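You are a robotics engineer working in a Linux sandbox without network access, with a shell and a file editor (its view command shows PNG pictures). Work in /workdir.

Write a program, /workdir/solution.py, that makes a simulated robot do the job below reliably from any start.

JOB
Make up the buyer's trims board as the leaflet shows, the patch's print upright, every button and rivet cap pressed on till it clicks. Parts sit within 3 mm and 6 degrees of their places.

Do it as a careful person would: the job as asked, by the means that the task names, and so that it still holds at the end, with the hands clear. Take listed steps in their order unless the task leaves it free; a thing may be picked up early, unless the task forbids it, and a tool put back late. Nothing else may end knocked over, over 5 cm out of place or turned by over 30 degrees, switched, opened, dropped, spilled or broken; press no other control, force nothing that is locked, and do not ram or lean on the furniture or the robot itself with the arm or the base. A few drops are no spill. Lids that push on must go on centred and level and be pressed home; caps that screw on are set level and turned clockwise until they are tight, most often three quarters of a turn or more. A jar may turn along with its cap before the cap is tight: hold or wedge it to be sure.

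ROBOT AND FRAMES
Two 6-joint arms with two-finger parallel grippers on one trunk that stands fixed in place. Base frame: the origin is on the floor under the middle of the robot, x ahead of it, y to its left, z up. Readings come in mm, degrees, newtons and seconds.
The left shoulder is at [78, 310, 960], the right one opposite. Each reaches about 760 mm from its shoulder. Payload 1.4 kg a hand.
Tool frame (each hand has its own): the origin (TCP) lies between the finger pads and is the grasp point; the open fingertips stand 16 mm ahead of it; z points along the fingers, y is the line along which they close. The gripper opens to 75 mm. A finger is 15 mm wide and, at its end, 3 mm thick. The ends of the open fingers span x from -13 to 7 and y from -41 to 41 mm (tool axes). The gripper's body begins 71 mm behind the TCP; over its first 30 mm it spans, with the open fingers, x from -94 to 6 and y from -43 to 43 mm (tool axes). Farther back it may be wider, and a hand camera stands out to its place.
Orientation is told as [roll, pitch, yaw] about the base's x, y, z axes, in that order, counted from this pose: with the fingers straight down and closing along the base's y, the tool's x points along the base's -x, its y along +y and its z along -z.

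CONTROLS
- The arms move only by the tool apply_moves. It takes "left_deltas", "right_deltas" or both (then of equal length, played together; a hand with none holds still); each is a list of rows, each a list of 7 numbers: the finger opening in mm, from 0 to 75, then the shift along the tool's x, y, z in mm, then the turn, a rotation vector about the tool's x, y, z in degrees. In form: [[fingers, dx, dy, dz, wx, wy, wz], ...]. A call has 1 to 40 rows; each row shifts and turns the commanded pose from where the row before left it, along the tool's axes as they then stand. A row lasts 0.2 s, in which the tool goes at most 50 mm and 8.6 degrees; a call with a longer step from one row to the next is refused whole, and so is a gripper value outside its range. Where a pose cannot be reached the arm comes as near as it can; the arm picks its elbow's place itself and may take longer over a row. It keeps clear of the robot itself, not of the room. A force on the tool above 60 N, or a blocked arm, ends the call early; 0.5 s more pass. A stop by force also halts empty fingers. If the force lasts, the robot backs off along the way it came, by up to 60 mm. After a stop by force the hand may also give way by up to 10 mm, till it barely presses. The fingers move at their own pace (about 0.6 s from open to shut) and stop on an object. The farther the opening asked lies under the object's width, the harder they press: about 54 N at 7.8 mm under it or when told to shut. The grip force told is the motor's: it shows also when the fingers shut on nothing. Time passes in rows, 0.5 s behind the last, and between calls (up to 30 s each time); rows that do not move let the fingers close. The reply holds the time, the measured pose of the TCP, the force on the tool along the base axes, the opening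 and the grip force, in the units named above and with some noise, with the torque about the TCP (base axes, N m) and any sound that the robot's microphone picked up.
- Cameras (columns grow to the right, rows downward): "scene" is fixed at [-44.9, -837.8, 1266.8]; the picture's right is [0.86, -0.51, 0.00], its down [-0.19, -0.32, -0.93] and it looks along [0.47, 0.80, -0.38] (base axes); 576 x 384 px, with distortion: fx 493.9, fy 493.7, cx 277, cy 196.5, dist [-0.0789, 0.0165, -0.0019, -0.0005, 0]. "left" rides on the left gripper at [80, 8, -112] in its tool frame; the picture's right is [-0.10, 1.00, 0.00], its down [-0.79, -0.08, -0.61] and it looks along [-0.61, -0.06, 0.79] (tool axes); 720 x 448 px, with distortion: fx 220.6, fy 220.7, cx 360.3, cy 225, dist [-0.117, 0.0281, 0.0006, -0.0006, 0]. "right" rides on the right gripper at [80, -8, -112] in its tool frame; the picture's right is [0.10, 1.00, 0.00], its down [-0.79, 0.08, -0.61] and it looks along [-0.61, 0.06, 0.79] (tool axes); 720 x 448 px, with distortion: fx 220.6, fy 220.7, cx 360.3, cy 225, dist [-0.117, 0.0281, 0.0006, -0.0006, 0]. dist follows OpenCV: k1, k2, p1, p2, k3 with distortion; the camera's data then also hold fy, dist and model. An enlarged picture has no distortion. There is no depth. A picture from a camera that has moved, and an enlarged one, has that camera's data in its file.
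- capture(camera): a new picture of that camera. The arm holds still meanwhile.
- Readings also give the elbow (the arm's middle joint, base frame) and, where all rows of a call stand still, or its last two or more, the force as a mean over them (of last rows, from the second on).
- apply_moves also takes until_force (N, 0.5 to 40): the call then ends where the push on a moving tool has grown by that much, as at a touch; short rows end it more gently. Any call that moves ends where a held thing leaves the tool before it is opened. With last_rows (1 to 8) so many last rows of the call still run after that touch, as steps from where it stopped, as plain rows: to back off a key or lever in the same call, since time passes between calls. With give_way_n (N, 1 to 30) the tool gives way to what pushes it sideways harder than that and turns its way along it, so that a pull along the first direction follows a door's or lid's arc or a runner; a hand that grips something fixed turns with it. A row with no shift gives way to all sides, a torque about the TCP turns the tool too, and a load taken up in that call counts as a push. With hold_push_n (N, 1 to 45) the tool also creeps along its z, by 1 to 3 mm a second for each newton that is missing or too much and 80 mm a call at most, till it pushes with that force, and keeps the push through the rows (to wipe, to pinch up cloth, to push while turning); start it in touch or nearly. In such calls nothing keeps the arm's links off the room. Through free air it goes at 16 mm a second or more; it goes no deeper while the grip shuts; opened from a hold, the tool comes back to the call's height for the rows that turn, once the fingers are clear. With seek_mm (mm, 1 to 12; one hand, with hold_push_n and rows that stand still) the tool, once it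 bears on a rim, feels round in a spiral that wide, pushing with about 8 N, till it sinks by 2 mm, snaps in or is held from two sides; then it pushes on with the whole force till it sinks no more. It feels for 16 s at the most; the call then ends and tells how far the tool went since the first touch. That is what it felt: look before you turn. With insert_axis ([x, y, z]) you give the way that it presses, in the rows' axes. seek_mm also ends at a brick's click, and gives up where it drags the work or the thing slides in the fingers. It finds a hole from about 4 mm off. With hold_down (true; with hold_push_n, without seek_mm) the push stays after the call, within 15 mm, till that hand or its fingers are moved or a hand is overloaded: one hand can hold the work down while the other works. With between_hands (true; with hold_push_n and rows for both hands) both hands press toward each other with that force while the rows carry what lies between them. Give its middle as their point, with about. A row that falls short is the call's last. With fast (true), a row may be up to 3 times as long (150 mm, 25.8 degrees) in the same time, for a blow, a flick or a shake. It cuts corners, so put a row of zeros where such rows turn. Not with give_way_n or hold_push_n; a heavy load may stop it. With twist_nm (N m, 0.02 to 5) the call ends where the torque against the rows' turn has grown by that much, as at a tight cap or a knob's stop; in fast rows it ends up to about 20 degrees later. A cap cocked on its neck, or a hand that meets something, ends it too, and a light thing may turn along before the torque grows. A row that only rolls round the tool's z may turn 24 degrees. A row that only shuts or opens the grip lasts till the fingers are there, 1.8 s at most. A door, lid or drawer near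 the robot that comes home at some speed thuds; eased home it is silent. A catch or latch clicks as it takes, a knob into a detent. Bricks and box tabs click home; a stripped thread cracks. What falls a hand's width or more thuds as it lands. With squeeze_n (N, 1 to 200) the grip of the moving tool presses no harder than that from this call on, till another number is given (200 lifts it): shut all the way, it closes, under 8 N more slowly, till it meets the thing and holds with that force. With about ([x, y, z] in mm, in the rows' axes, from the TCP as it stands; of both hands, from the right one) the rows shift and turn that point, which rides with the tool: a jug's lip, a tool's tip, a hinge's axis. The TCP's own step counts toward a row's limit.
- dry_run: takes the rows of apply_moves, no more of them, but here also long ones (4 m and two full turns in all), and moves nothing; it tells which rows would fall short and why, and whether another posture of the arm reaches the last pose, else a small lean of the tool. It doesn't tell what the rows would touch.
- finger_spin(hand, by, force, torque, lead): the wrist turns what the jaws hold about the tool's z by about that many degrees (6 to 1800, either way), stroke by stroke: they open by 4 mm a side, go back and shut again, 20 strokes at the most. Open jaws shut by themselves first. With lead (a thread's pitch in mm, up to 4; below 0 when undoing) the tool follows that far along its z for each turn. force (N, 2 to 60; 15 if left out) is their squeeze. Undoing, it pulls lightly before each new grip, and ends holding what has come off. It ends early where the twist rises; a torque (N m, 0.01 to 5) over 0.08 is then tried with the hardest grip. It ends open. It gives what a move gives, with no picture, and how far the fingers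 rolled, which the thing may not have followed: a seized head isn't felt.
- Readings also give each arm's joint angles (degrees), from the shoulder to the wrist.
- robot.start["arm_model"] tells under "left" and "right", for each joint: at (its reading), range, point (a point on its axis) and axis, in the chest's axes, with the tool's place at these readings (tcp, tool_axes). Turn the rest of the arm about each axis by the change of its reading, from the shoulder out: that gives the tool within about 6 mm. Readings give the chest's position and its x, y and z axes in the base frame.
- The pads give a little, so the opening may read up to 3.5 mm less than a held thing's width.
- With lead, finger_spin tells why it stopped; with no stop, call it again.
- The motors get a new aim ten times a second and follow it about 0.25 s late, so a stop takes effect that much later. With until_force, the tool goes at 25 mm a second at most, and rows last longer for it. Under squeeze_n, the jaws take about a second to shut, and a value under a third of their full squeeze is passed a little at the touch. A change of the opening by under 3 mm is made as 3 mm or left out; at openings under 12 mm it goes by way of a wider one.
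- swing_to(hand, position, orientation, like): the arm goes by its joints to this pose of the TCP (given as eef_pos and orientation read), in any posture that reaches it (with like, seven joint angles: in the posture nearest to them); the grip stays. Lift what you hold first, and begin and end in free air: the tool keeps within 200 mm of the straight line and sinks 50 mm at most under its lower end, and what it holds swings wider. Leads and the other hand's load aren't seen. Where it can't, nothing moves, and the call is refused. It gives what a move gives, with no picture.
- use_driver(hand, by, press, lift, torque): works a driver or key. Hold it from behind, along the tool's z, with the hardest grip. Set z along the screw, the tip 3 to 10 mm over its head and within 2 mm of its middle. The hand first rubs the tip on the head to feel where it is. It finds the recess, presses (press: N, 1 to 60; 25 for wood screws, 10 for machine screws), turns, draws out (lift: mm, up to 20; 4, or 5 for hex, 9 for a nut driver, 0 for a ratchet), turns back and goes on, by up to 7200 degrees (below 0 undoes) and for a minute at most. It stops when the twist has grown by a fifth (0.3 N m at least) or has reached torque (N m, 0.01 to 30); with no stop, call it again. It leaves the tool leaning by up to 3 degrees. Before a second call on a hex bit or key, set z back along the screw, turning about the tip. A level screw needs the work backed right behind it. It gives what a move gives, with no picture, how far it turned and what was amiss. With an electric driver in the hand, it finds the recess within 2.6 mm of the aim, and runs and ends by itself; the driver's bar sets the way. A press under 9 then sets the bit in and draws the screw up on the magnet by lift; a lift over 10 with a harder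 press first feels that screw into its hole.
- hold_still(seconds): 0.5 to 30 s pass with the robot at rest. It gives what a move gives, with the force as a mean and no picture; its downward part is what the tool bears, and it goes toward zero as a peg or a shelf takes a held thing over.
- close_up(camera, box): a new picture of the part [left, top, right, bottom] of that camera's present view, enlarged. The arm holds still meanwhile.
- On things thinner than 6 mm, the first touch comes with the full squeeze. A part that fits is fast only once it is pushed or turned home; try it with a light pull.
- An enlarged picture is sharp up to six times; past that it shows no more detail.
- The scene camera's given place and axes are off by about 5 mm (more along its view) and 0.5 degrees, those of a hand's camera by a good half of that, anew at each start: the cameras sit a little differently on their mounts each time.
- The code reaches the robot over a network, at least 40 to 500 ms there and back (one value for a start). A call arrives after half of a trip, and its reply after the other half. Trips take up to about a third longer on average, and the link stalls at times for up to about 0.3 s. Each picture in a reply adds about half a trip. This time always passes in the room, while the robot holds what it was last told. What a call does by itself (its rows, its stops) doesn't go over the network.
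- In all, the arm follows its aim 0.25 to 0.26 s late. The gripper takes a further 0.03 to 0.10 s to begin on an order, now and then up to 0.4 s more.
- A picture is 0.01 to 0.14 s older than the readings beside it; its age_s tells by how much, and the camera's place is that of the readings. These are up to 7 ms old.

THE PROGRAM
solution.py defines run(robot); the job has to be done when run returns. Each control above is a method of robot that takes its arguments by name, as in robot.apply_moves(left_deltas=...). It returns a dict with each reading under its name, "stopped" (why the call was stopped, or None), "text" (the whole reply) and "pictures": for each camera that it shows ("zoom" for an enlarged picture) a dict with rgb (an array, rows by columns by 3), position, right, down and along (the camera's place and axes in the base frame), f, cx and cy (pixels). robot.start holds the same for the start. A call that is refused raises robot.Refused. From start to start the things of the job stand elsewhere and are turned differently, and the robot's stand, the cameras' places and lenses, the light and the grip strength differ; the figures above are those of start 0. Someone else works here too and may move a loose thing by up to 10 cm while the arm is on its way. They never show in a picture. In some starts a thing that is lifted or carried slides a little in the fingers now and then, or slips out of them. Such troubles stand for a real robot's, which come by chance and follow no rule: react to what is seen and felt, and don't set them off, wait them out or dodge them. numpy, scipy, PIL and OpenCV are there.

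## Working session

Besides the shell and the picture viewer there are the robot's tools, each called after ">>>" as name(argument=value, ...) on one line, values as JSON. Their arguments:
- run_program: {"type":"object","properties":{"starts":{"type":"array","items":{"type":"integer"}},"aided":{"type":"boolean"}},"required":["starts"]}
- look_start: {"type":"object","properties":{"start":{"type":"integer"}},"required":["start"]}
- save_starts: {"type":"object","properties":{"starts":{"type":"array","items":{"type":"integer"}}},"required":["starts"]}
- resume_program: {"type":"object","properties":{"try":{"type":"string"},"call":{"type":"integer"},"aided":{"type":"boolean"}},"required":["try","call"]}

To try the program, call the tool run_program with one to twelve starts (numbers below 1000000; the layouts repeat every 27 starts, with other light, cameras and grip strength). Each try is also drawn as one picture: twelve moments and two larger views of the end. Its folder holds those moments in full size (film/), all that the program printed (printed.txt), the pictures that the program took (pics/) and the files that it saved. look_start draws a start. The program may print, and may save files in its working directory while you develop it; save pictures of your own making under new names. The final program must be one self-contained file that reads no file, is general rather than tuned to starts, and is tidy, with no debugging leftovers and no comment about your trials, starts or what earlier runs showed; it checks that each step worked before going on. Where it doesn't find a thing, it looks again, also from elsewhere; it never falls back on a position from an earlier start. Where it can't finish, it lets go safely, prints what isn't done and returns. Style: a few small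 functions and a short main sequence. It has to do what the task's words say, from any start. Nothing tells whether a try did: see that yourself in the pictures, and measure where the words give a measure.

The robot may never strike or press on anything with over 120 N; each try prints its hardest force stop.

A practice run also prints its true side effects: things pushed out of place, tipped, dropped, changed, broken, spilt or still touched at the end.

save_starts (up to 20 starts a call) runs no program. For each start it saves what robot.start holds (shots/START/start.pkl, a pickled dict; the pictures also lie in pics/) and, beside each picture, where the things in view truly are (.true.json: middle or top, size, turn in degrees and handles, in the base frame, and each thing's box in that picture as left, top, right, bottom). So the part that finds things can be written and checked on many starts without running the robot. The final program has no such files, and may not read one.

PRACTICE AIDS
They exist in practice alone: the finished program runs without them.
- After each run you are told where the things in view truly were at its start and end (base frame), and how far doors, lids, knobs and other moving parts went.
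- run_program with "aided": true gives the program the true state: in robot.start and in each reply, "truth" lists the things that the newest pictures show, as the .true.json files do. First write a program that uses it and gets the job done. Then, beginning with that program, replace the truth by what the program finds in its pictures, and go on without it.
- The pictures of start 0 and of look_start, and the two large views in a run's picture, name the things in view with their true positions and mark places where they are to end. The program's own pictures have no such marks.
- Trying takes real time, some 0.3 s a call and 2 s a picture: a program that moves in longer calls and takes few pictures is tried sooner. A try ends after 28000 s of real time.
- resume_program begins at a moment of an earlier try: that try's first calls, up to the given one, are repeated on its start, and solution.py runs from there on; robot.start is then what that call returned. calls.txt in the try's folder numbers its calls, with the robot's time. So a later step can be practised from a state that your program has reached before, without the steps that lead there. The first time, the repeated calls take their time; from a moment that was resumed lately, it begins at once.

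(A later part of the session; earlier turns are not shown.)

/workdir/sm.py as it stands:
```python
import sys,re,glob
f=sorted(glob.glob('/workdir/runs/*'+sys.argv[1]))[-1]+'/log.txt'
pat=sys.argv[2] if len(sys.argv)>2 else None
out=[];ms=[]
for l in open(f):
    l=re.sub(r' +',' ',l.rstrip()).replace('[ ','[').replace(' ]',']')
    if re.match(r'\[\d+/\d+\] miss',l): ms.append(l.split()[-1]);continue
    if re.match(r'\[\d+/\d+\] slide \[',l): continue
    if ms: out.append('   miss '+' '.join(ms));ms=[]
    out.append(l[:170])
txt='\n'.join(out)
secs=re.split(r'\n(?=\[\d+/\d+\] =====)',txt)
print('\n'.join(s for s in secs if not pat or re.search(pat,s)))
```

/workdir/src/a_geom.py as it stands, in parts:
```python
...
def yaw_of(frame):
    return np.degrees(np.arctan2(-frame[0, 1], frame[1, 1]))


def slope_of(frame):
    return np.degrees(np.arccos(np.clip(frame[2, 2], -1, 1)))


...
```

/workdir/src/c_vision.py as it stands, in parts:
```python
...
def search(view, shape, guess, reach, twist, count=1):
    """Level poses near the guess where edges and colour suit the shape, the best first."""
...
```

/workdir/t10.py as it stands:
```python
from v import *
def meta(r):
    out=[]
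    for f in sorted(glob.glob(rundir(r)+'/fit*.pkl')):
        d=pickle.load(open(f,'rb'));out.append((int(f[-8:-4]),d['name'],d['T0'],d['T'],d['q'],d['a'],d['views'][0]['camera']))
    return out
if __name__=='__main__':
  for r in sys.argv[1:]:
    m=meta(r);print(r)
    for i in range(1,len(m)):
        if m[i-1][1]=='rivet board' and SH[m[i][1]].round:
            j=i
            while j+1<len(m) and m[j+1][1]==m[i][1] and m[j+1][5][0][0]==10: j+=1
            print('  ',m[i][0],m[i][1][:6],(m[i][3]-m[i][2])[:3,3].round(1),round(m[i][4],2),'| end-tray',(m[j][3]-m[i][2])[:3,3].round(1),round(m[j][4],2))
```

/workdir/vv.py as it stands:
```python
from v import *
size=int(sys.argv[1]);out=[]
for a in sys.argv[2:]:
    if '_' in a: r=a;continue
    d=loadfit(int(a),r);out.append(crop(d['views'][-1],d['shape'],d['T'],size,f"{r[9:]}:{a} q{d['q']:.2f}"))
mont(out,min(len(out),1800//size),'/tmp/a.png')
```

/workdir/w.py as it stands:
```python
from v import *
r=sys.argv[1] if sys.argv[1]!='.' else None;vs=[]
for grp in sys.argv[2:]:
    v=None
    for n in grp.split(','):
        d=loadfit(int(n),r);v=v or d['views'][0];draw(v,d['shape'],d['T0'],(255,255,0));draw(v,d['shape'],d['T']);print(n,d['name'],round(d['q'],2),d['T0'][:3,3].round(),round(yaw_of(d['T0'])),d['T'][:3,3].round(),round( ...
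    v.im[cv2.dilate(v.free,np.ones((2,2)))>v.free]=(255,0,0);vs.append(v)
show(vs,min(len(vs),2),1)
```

>>> run_program(starts=[5])

```text
start 5: the program ran to its end; ended at 5 s after 49 calls; force stops 0; side effects: none; picture: runs/036_start5/film.png
truly, at the start (base frame, mm): trims board middle [501.0, 56.0, 767.0], turned -78.0 degrees; button fly sample middle [394.0, 443.0, 767.0], turned -65.0 degrees; zip sample middle [422.0, 384.0, 769.0], turned -65.0 degrees; waistband patch middle [505.0, 330.0, 767.0], turned -65.0 degrees; pocket sample middle [421.0, 291.0, 767.0], turned -65.0 degrees; sample spool middle [598.0, -148.0, 775.0], turned -66.0 degrees; sample spool middle [659.0, -285.0, 775.0], turned -66.0 degrees; fly button middle [538.0, -285.0, 770.0], turned -66.0 degrees; fly button middle [498.0, -193.0, 770.0], turned -66.0 degrees; fly button middle [559.0, -330.0, 770.0], turned -66.0 degrees; fly button middle [518.0, -239.0, 770.0], turned -66.0 degrees; sample rest middle [430.0, 366.0, 756.0], turned -65.0 degrees
truly, at the end (base frame, mm): trims board middle [501.0, 56.0, 767.0], turned -78.0 degrees; button fly sample middle [394.0, 443.0, 767.0], turned -65.0 degrees; zip sample middle [422.0, 384.0, 769.0], turned -65.0 degrees; waistband patch middle [505.0, 330.0, 767.0], turned -65.0 degrees; pocket sample middle [421.0, 291.0, 767.0], turned -65.0 degrees; sample spool middle [598.0, -148.0, 775.0], turned -66.0 degrees; sample spool middle [659.0, -285.0, 775.0], turned -66.0 degrees; fly button middle [538.0, -285.0, 770.0], turned -66.0 degrees; fly button middle [498.0, -193.0, 770.0], turned -66.0 degrees; fly button middle [559.0, -330.0, 770.0], turned -66.0 degrees; fly button middle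 [518.0, -239.0, 770.0], turned -66.0 degrees; sample rest middle [430.0, 366.0, 756.0], turned -65.0 degrees
```

```bash
cd /workdir && cat runs/036_start5/log.txt | cut -c1-700
```

```text
[0/12] 0 [(-160, 268), (-140, 268), (-120, 256), (-100, 238), (-80, 220), (-60, 214), (-40, 202), (-20, 184), (0, 166), (20, 184), (40, 202), (60, 214)]
[0/24] 20 [(-160, 244), (-140, 250), (-120, 244), (-100, 232), (-80, 226), (-60, 226), (-40, 262), (-20, 286), (0, 298), (20, 292), (40, 274), (60, None)]
[0/36] 40 [(-160, None), (-140, 226), (-120, 226), (-100, 226), (-80, 226), (-60, 238), (-40, 280), (-20, 304), (0, 316), (20, 310), (40, 292), (60, None)]
[0/36] left hand would fall short: row 1, 2, 3, 4, 5, 6, 7, 8, 9, 10, 11, 12, 13, 14, 15, 16, 17, 18, 19, 20, 21, 22, 23, 24, 25, 26, 27, 28, 29, 30, 31, 32, 33, 34, 35, 36, 37, 38, 39, 40 (row 1: joint 4 at its end (1 is at the shoulder); short by 27.0 mm and 14.0 degrees; no clear posture reaches the last pose from here)
[0/37] y -50 [286. -50. 765.]
[0/38] y 100 [286. 100. 765.]
[0/39] y 500 None
[0/40] y 600 None
[0/41] y 700 None
[0/42] z None
[0/43] zx 120 None
[0/44] zx 130 None
[0/45] zx 140 None
[0/46] zx 150 None
[0/47] zx 160 None
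[0/48] zx 170 None
[0/49] zx 180 None
[0/49] TIME 10 {'dry_run': 9, 'n_dry_run': 49}
```

```bash
cd /workdir; python3 sm.py 035_start6 'gold' | grep -v '(trouble)' | cut -c1-150 | head -24;grep -E '^\[(13[6-9]|14[0-2])/' runs/035_start10/log.txt | cut -c1-100; python3 vv.py 360 035_start10 135 143 146 149 153 156 159 141 142 144
```

```text
[150/415] ===== gold button [-94. 60.]
[150/415] grip right yaw 0 tilt 10 0.6
[152/424] TROUBLE the gold button is not where it was expected
[306/566] GIVEN UP the gold button is nowhere to be seen
[136/406]   miss [-1.04 -2.34 -0.5 ] 2.86
[137/408]   miss [ 1.74 -0.48  0.9 ] 2.06
[138/410]   miss [-2.81  0.18 -1.59] 3.23
[139/412]   miss [ 2.35 -0.76  2.23] 2.96
[140/414]   miss [-2.61  0.36 -2.52] 3.19
[141/416]   miss [-0.44  0.27  0.59] 0.64
```

View /tmp/a.png

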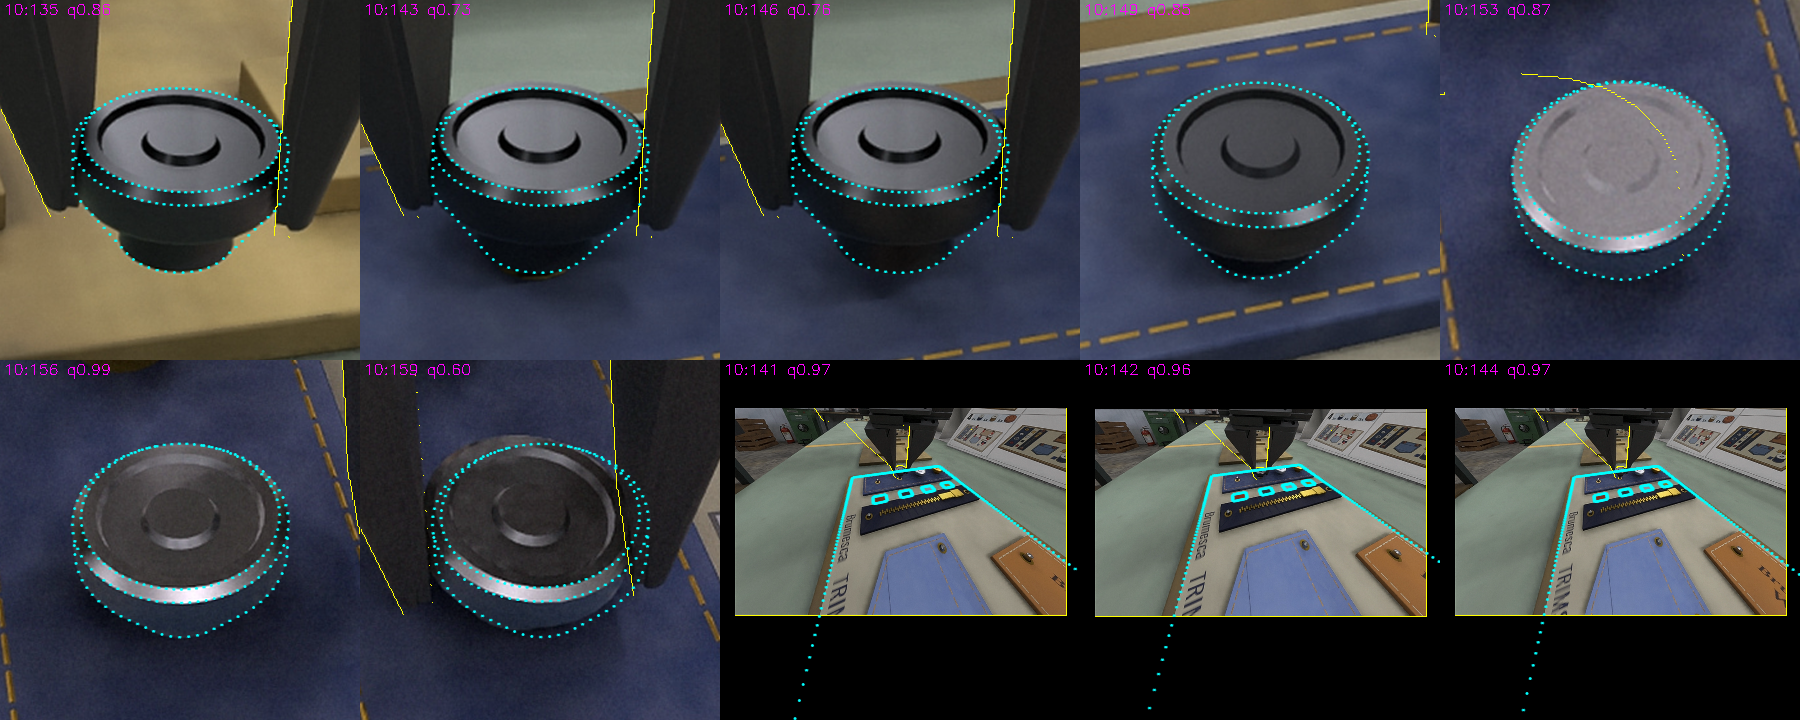

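```bash
cd /workdir && grep -E '^\[(159|16.|17[0-8])/' runs/035_start10/log.txt | cut -c1-120 | head -7; python3 - <<'E'
from t10 import *
for n,name,T0,T,q,a,c in meta('035_start10')[156:172]: print(n,name[:8],round(q,2),T[:3,3].round(),round(yaw_of(T)),round(slope_of(T)),c[:3,3].round(),end=' | ')
E
python3 w.py 035_start10 157 160 161 163 >/dev/null; cp /tmp/a.png /tmp/b.png; python3 w.py 035_start6 151 152; grep -h ' held ' runs/03[35]*/log.txt | sed 's/\[ */[/g' | awk '{gsub(/[\[\]]/," "); if ($4^2+$5^2+$6^2>6) print}' | tr -s ' ' | cut -c1-70 | paste - - | head -30
```

```text
[159/458]   held q0.60 [-0.07 -1.18 -1.4 ]  17.9
[162/461]   miss [-32.64  12.17  13.14] 39.26
[168/469]   miss [-25.6   23.97  10.15] 39.3
[178/479]   miss [ -1.39  80.96 -24.59] 90.8
[178/481]   (trouble) the left arm found no way: it found no way there; nothing mo
[178/481] TROUBLE the left arm found no way: it found no way there; nothing moved
[178/483]   (trouble) the left arm found no way: it found no way there; nothing mo
157 trims bo 0.41 [410.  38. 770.] -105 5 [334. 174. 938.] | 158 trims bo 0.93 [376.  47. 792.] -105 13 [334. 174. 938.] | 159 black bu 0.6 [416. 124. 817.] -26 12 [346. 193. 937.] | 160 trims bo 0.47 [376.  43. 805.] -97 8 [293. 188. 937.] | 161 trims bo 0.47 [377.  42. 804.] -97 8 [293. 188. 937.] | 162 trims bo 0.93 [341.  47. 809.] -97 8 [293. 188. 937.] | 163 trims bo 0.37 [347.  43. 815.] -88 6 [261. 197. 986.] | 164 trims bo 0.4 [337.  39. 805.] -88 3 [261. 197. 986.] | 165 trims bo 0.89 [318.  55. 841.] -89 14 [261. 197. 986.] | 166 trims bo 0.46 [331.  49. 861.] -83 6 [227. 202. 990.] | 167 trims bo 0.43 [331.  49. 861.] -83 6 [227. 202. 990.] | 168 trims bo 0.91 [294.  45. 865.] -83 7 [227. 202. 990.] | 169 trims bo 0.1 [297.  38. 867.] -86 1 [ 202.  199. 1036.]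 | 170 trims bo 0.15 [289.  37. 867.] -88 3 [ 202.  199. 1036.] | 171 trims bo 0.6 [272.   3. 873.] -63 6 [ 202.  199. 1036.] | 172 trims bo 0.15 [203. 115. 868.] -51 1 [ 202.  199. 1036.] | 151 rivet board 0.99 [ 395. -238.  739.] -88 [ 395. -230.  737.] -88 0.8
152 gold button 0.41 [ 337. -257.  755.] -88 [ 337. -258.  755.] -88 0.0
 32/109 held q0.66 -0.03 5.54 0.82 2.6 54.8	 31/134 held q0.22 -5.91 -17.92 -5.57 1.8 56.8
 32/136 held q0.23 -6.21 -4.97 -3.95 2.6 56.8	 59/236 held q0.76 -1.21 5.51 -4.99 44.6 0.3
 96/401 held q0.35 1.21 -2.26 1.28 0.9 0.0	 97/403 held q0.30 -0.35 3.29 -5.94 1.7 0.0
 36/121 held q0.62 -1.63 -0.07 4.13 0.7 54.6	 40/128 held q0.59 -1.45 -0.92 3.32 0.3 54.6
 44/135 held q0.50 -1.18 -1.19 2.12 0.1 54.6	 33/127 held q0.59 0.04 2.18 2.05 0.4 55.5
 36/132 held q0.49 -1.7 -10.08 -4.17 0.5 55.5	 37/134 held q0.50 -0.06 -0.74 7.72 1.8 55.5
 35/116 held q0.93 0.35 4.32 0.41 -0.2 -2. -0. 54.7	 143/419 held q0.73 5.01 0.19 -3.47 17.5
 77/210 held q0.92 -0.25 0.16 3.05 3.1 1. 0.3 27.6	 88/230 held q0.94 0.13 -0.44 -2.48 -0.5 -0.6 -0.1 27.6
 155/486 held q1.00 2.44 -0.06 -1.38 10.8	
```

View /tmp/b.png

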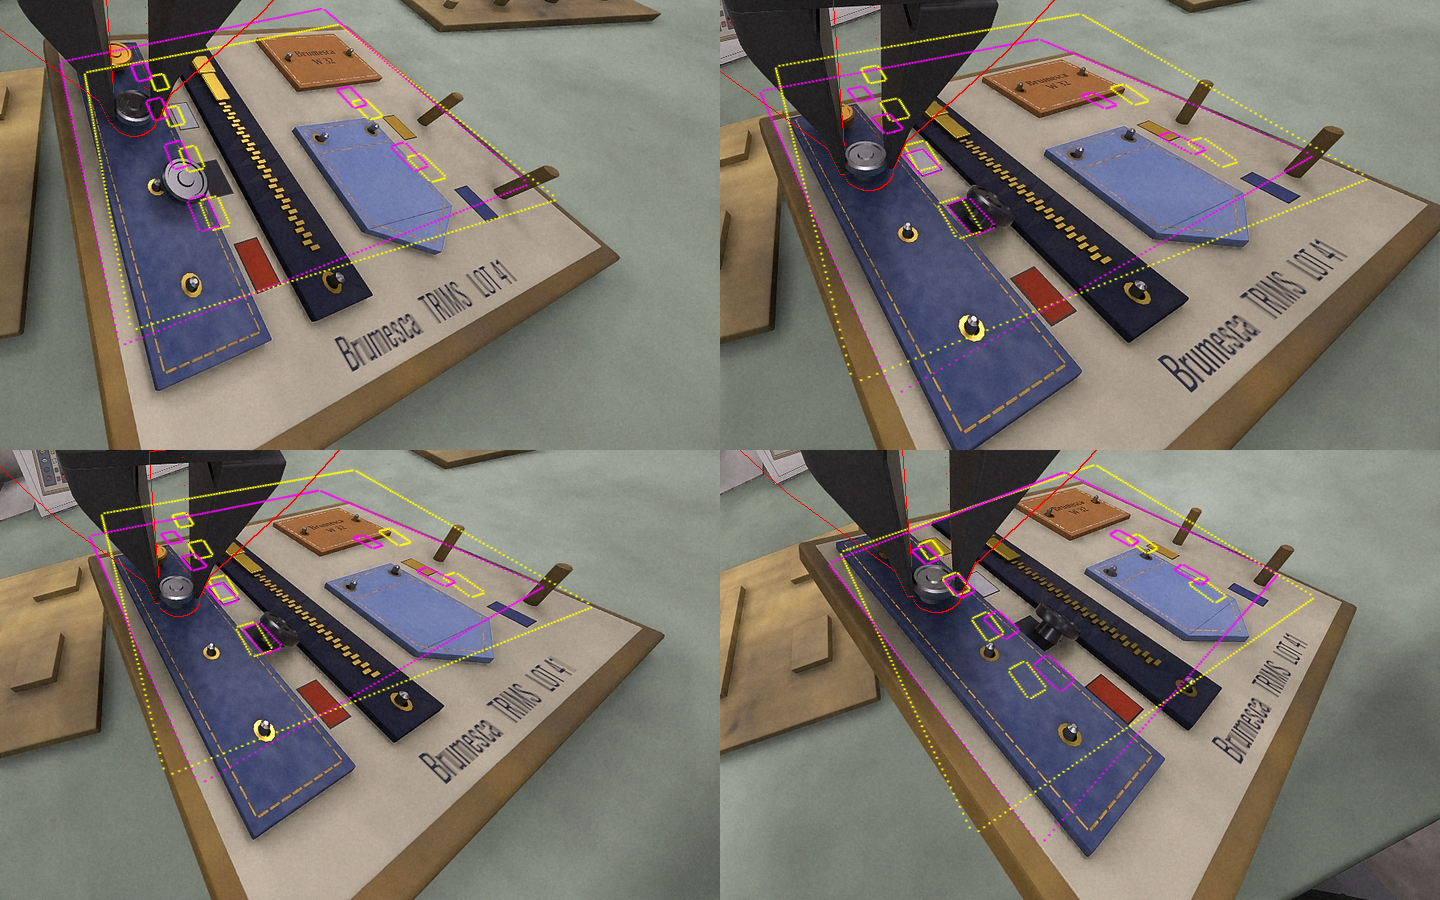

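View /tmp/a.png

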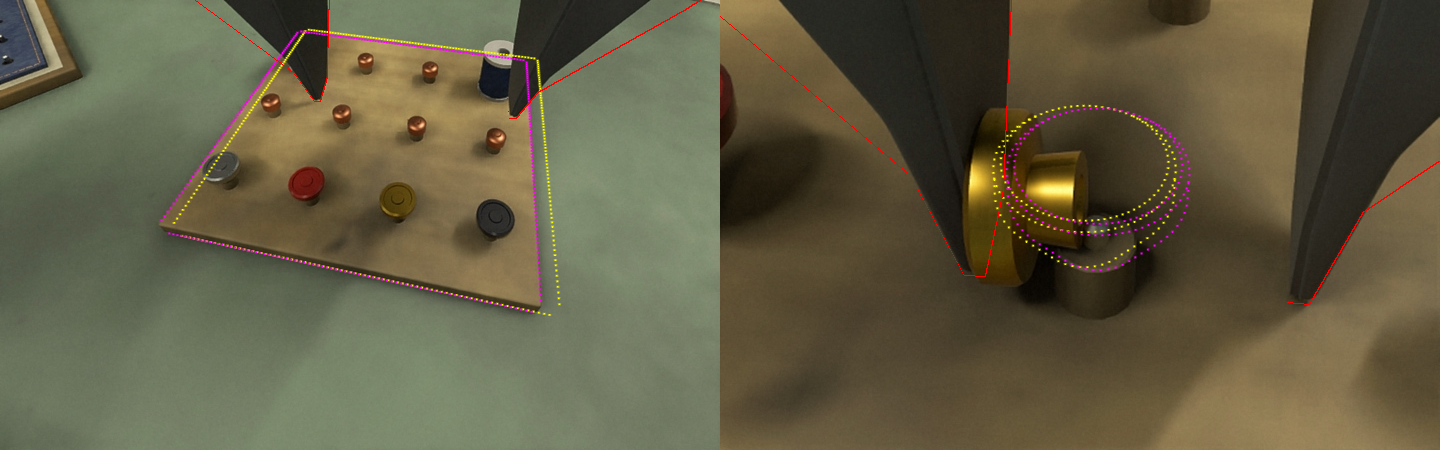

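```bash
cd /workdir && cat > st.py <<'E'
import re,glob,sys,numpy as np,collections
np.set_printoptions(precision=2,suppress=True,linewidth=200)
num=lambda s:[float(x) for x in re.findall(r'-?\d+\.?\d*',s)]
seqs=[];low=collections.defaultdict(list);tries=collections.defaultdict(list);hq=collections.defaultdict(list);h1=collections.defaultdict(list);snap={}
for f in sorted(sum((glob.glob(f'runs/{a}*/log.txt') for a in sys.argv[1:]),[])):
    cur=[];name='';n=0;first=False;L=open(f).read().split('\n');sn=[];pressing=False
    for i,l in enumerate(L):
        b=l.partition('] ')[2].strip()
        if b.startswith('miss'): cur.append(num(b));continue
        if b.startswith('lowered'): seqs.append(cur);low[name].append(num(b)[:3]);n+=1
        if not b.startswith('held') or not cur: cur=[]
        if b.startswith('gripped'): first=True;pressing=False
        if b.startswith('seat'): pressing=True
        if b.startswith('held'):
            hq[name].append(num(b)[0])
            if first: h1[name].append(num(b)[1:4]);first=False
        if 'heard: snap' in b: m=re.search(r'push (\d+)',L[i+1]);sn.append(('P' if pressing else 'g')+(m[1] if m else '0'))
        if b.startswith('=====') and 'work' not in b:
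            if n: tries[name].append(n)
            name=b.split()[1];n=0
    print(f[5:-8],' '.join(sn),'| troubles',sum('TROUBLE' in l for l in L))
for k in low:
    x=np.array(low[k]);h=np.array(h1[k]);print(k,'tries',dict(collections.Counter(tries[k])),'low sd',x.std(0),'z',np.percentile(x[:,2],[5,50,95]),'q',np.percentile(hq[k],[0,50]),'h1',h.mean(0),h.std(0))
print('home_in n',sorted(collections.Counter(map(len,seqs)).items()))
for k in range(4):
    p=np.array([s[k][:2]+s[k+1][:2] for s in seqs if len(s)>k+1]);print(k,len(p),'rms',np.sqrt((p**2).mean(0)),'slope',(p[:,:2]*p[:,2:]).sum()/(p[:,:2]**2).sum())
E
python3 st.py 033 035
```

```text
033_start12 P33 P33 P33 P33 P44 P33 P33 P33 P33 | troubles 7
033_start18 g4 g4 g4 P33 P33 P44 P33 P33 P24 | troubles 8
033_start7 g9 g9 g9 g4 P24 P16 P24 P24 P24 P16 | troubles 7
033_start9 g9 P16 P16 g15 P16 g15 g9 g15 g0 g9 P10 | troubles 2
035_start1  | troubles 12
035_start10 P33 P33 | troubles 11
035_start11  | troubles 0
035_start13  | troubles 11
035_start15 P16 P24 P24 P33 g15 P16 P10 g0 g0 g9 | troubles 2
035_start16  | troubles 12
035_start17 P44 P44 P44 P44 g4 g9 g15 g9 P5 g9 | troubles 0
035_start2 g9 g4 g4 g4 P24 P24 P33 P24 P33 P16 | troubles 0
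035_start20  | troubles 0
035_start5  | troubles 0
035_start6 g15 g15 g15 P10 P10 g15 g15 P16 P5 | troubles 7
035_start8 g15 P33 g15 P16 P24 P33 P33 P24 P44 P44 | troubles 0
pocket tries {1: 7, 2: 2, 3: 2} low sd [0.6  0.74 2.03] z [ 5.13  8.04 11.7 ] q [0.22 0.93] h1 [-0.61  0.2   0.2 ] [1.59 5.44 2.06]
zip tries {1: 8, 3: 1} low sd [1.08 0.64 2.1 ] z [0.53 1.72 6.16] q [0.65 0.94] h1 [-0.05  0.74 -1.57] [0.39 1.6  1.21]
fly tries {1: 6, 2: 3} low sd [0.59 0.4  2.32] z [2.23 4.71 8.33] q [0.82 0.95] h1 [-0.01  0.23  0.05] [0.08 0.4  0.35]
gold tries {1: 9} low sd [0.67 0.57 0.62] z [-0.01  1.2   1.54] q [0.83 0.92] h1 [0.17 0.02 0.06] [0.29 0.1  0.36]
silver tries {1: 8, 2: 1} low sd [0.55 0.56 1.08] z [0.54 1.23 3.62] q [0.3  0.92] h1 [ 0.07 -0.21  0.18] [0.82 0.68 0.76]
black tries {1: 8, 2: 1, 4: 1} low sd [1.66 0.95 2.26] z [-0.79  2.14  5.96] q [0.6  0.88] h1 [-0.05 -0.11 -0.16] [0.54 0.35 0.45]
red tries {1: 9} low sd [0.68 0.69 1.11] z [0.75 2.22 3.62] q [0.86 0.96] h1 [ 0.27  0.02 -0.17] [0.6  0.07 0.53]
rivet tries {1: 47, 2: 5, 3: 1, 4: 1} low sd [0.73 0.77 1.87] z [0.57 1.89 4.72] q [0.83 1.  ] h1 [0.07 0.   0.07] [0.65 0.05 0.47]
spool tries {1: 16} low sd [0.43 0.55 0.36] z [0.04 0.39 1.12] q [0.69 0.82] h1 [ 0.16 -0.12  0.03] [0.64 0.14 0.41]
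patch tries {1: 7, 2: 1} low sd [0.3  0.69 2.49] z [0.4  3.52 7.4 ] q [0.85 0.94] h1 [ 0.02 -0.08  0.45] [0.29 0.09 0.48]
home_in n [(1, 18), (2, 81), (3, 41), (4, 19), (5, 8), (6, 6)]
0 155 rms [1.29 3.26 1.02 0.69] slope -0.0381688774118284
1 74 rms [1.41 0.88 1.22 0.73] slope -0.3340350766736579
2 33 rms [1.76 0.83 1.41 0.75] slope -0.3937660533311515
3 14 rms [2.06 0.91 1.82 0.66] slope -0.6443610768960055
```

```bash
cd /workdir && sh mk.sh && wc -l src/*.py dbg.py && cat src/a_geom.py src/b_shapes.py
```

```text
   93 src/a_geom.py
  128 src/b_shapes.py
  203 src/c_vision.py
  190 src/d_arm.py
  190 src/e_handle.py
  430 src/f_job.py
   51 dbg.py
 1285 total
"""Makes up the trims board: samples over the pins, then buttons, spools and rivet caps.

The arms read their poses only roughly, so every fine move is measured in the hand's own
camera: outlines of known shape are fitted to the picture, both of what the hand holds and
of where it is to go. Poses are 4 x 4 matrices; lengths are in mm and angles in degrees.
"""
import contextlib
import copy
import functools
import itertools

import cv2
import numpy as np
from scipy.spatial.transform import Rotation

UP = np.array([0.0, 0.0, 1.0])


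class Trouble(Exception):
    """A step did not work."""


class Lost(Exception):
    """The job cannot go on."""


# ---------------------------------------------------------------- geometry

def turn(vector):
    return Rotation.from_rotvec(np.radians(vector)).as_matrix()


def turn_of(matrix):
    return np.degrees(Rotation.from_matrix(matrix[:3, :3]).as_rotvec())


def pose(place=(0, 0, 0), yaw=0.0, axes=None):
    result = np.eye(4)
    result[:3, :3] = turn(UP * yaw) if axes is None else axes
    result[:3, 3] = place
    return result


def inverse(frame):
    return np.linalg.inv(frame)


def carry(frame, points):
    return np.asarray(points, float) @ frame[:3, :3].T + frame[:3, 3]


def shifted(frame, by):
    return pose(by) @ frame


def part_of(step, share):
    return pose(step[:3, 3] * share, axes=turn(turn_of(step) * share))


def yaw_of(frame):
    return np.degrees(np.arctan2(-frame[0, 1], frame[1, 1]))


def slope_of(frame):
    return np.degrees(np.arccos(np.clip(frame[2, 2], -1, 1)))


def levelled(frame):
    return pose(frame[:3, 3], yaw_of(frame))


def length(vector):
    return np.linalg.norm(vector, axis=-1)


def unit(vector):
    return vector / np.maximum(length(vector), 1e-9)[..., None]


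def rectangle(width, height, x=0.0, y=0.0):
    return np.array([(-1, -1), (1, -1), (1, 1), (-1, 1)]) * (width / 2, height / 2) + (x, y)


def circle(radius, count, x=0.0, y=0.0):
    angles = np.linspace(0, 2 * np.pi, count, endpoint=False)
    return np.c_[np.cos(angles), np.sin(angles)] * radius + (x, y)


def at_height(points, z):
    points = np.asarray(points, float)
    return np.concatenate([points, np.full(points.shape[:-1] + (1,), float(z))], -1)


# ---------------------------------------------------------------- what the things look like

def tone(rgb):
    """Brightness and two hue coordinates, which shade and shadow change little."""
    rgb = np.asarray(rgb, np.float32) + 10
    total = rgb.sum(-1)
    red, green, blue = np.moveaxis(rgb, -1, 0)
    return np.stack([np.log(total), (red - green) / total, (green - blue) / total], -1)


def likeness(tones, reference, spread):
    return 1 / (1 + (((tones - reference) / spread) ** 2).sum(-1) ** 2)


class Shape:
    """An outline of one main colour; the origin lies in its bottom face."""

    def __init__(self, name, outline, height, colour, spread):
        self.name, self.outline, self.height = name, np.asarray(outline, float), height
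        self.tone, self.spread = tone(colour), np.array(spread, np.float32)
        self.radius = length(self.outline).max()
        self.width = np.ptp(self.outline, axis=0).min()
        self.limp, self.tilt_slack, self.firm_part = False, 5.0, self


class Slab(Shape):
    """A flat thing. Insets are outlines of other colours on its top; marks tell its ends apart."""
    round, squeeze, grip_point = False, 25, UP * 2

    def __init__(self, name, outline, height, colour, spread, insets=(), marks=()):
        super().__init__(name, outline, height, colour, spread)
        self.marks, self.level = np.array(marks, float), height
        self.cloud = np.vstack([at_height(outline, 0), at_height(outline, height)])
        edges = []
        for polygon in [self.outline] + [inset[::-1] for inset in insets]:
            outer = polygon is self.outline
            for a, b in zip(polygon, np.roll(polygon, -1, 0)):
                count = max(1, int(length(b - a) / (2.5 if outer else 1.5)))
                edges += [(*(a + (b - a) * k / (count + 1)), *unit(b - a), outer) for k in range(1, count + 1)]
        edges = np.array(edges)
        self.points = at_height(edges[:, :2], height)
        self.tangents = at_height(edges[:, 2:4], 0)
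        self.outer = edges[:, 4] > 0

    def contour(self, eye):
        """The edges seen from eye: points, the feet of side faces under them, and tangents."""
        side_seen = ((eye - self.points) * np.cross(self.tangents, UP)).sum(1) > 0
        return self.points, self.points - np.outer(side_seen & self.outer, UP * self.height), self.tangents


class Turned(Shape):
    """A round thing, given from the top down by convex profiles of (radius, height) pairs."""
    round, squeeze, holes, grip_yaws = True, 45, np.zeros((1, 3)), (0, 50, -50)

    def __init__(self, name, profiles, grip_height, colour, spread):
        radius, height = np.vstack(profiles).max(0)
        super().__init__(name, circle(radius, 24), height, colour, spread)
        self.bodies = [np.vstack([at_height(circle(r, 90), z) for r, z in profile]) for profile in profiles]
        tall = height > 2 * radius
        self.cloud, self.level = np.vstack(self.bodies[:1] if tall else self.bodies), height - 1
        self.grip_point, self.tilt_slack = UP * grip_height, 5.0 if tall else 0.01

    def contour(self, eye):
        def flattened(points):
            return np.float32((points - eye) @ np.c_[across, np.cross(across, sight)] / ((points - eye) @ sight)[:, None])

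        sight = unit(UP * self.level - eye)
        across = unit(np.cross(sight, [0.01, 0.02, 1]))
        nearer, edges = [], []
        for body in self.bodies:
            hull = body[cv2.convexHull(flattened(body), returnPoints=False).ravel()]
            hull = np.vstack([hull, hull[:1]])
            way = np.r_[0, np.cumsum(length(np.diff(flattened(hull), axis=0)))]
            stops = np.linspace(0, way[-1], 72, endpoint=False)
            rim = np.stack([np.interp(stops, way, column) for column in hull.T], 1)
            seen = [all(cv2.pointPolygonTest(other, point.tolist(), False) < 0 for other in nearer) for point in flattened(rim)]
            edges.append(np.c_[rim, unit(np.roll(rim, -1, 0) - np.roll(rim, 1, 0))][seen])
            nearer.append(flattened(hull))
        edges = np.vstack(edges)
        return edges[:, :3], edges[:, :3], edges[:, 3:]


class Handle:
    """Something firm on a stand, by which the fingers can slide it."""
    round, limp, squeeze = False, False, 40

    def __init__(self, grip_point, width, grip_yaws):
        self.grip_point, self.width, self.grip_yaws = np.array(grip_point, float), width, grip_yaws
        self.height = grip_point[2] + 4


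def sample(name, outline, colour, spread, holes, marks=()):
    shape = Slab(name, outline, 4, colour, spread, [circle(3.72, 12, x, y) for x, y in holes], marks)
    shape.holes = at_height(holes, 0)
    shape.grip_yaws = (90, -90) if np.ptp(shape.outline[:, 0]) == shape.width else (0, 180)
    return shape


def hem_of(shape, start):
    """The end of a limp sample that stays flat while the fingers arch its middle."""
    hem, keep = copy.copy(shape), shape.points[:, 1] > start
    hem.points, hem.tangents, hem.outer = shape.points[keep], shape.tangents[keep], shape.outer[keep]
    return hem


SWATCHES = [(-64, 60), (-64, 24), (-64, -12), (-64, -48), (70, -6), (70, -54)]
BOARD = Slab("trims board", rectangle(242, 176), 0, (175, 167, 142), (0.45, 0.035, 0.05),
             [rectangle(11.23, 17.23, x, y) for x, y in SWATCHES], SWATCHES)
REST = Slab("sample rest", rectangle(225, 190), 9, (130, 105, 75), (1.0, 0.045, 0.07))
TRAY = Slab("rivet board", rectangle(200, 180), 9, (130, 105, 75), (1.0, 0.045, 0.07))
FLY = sample("fly", rectangle(40, 150), (60, 76, 104), (0.8, 0.06, 0.08), [(0, 54), (0, 18), (0, -18), (0, -54)])
ZIP = sample("zip", rectangle(28, 150), (28, 30, 42), (0.6, 0.06, 0.09), [(0, 67), (0, -67)],
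             [(x, y) for x in (-4.5, 4.5) for y in (46, 50, 54)])
PATCH = sample("patch", rectangle(75, 50), (145, 98, 58), (0.9, 0.05, 0.06), [(-28.5, 0), (28.5, 0)],
               [(side * x, y) for side in (-1, 1) for x in range(11, 18) for y in (2.5, 3.5, 4.5)])
POCKET = sample("pocket", [(0, -42), (28, -27), (28, 27), (-28, 27), (-28, -27)], (98, 120, 150),
                (0.7, 0.05, 0.07), [(-19, 18), (19, 18)])
POCKET.limp, POCKET.grip_point, POCKET.firm_part = True, np.array([0, -10.5, 2]), hem_of(POCKET, 10)
PIN, CAPPED_PIN = (Handle((3, -6, height), 12, range(0, 360, 15)) for height in (5.5, 9.3))
BLOCK = Handle((62.5, -39, 15), 37, (0, 90, 180, 270))
BUTTON_PROFILE = [[(8.7, 10.9)], [(8.65, 10.85), (9.5, 10.1)], [(9.45, 10), (9.5, 6.6), (5, 0)]]
GOLD = Turned("gold button", BUTTON_PROFILE, 8.3, (170, 140, 35), (0.9, 0.08, 0.12))
SILVER = Turned("silver button", BUTTON_PROFILE, 8.3, (155, 160, 160), (0.9, 0.04, 0.05))
BLACK = Turned("black button", BUTTON_PROFILE, 8.3, (45, 47, 50), (0.9, 0.05, 0.06))
RED = Turned("red button", BUTTON_PROFILE, 8.3, (165, 45, 40), (0.9, 0.2, 0.08))
CAP = Turned("rivet cap", [[(6, 0), (6, 5.7), (5.3, 6.5), (4, 7), (2.4, 8.2)]], 5.3, (165, 90, 45), (1.1, 0.12, 0.08))
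SPOOL = Turned("spool", [[(13.5, 32.9), (13.5, 36)], [(12.5, 3), (12.5, 33)], [(13.5, 0), (13.5, 3)]], 28,
               (215, 220, 215), (0.6, 0.035, 0.04))
```

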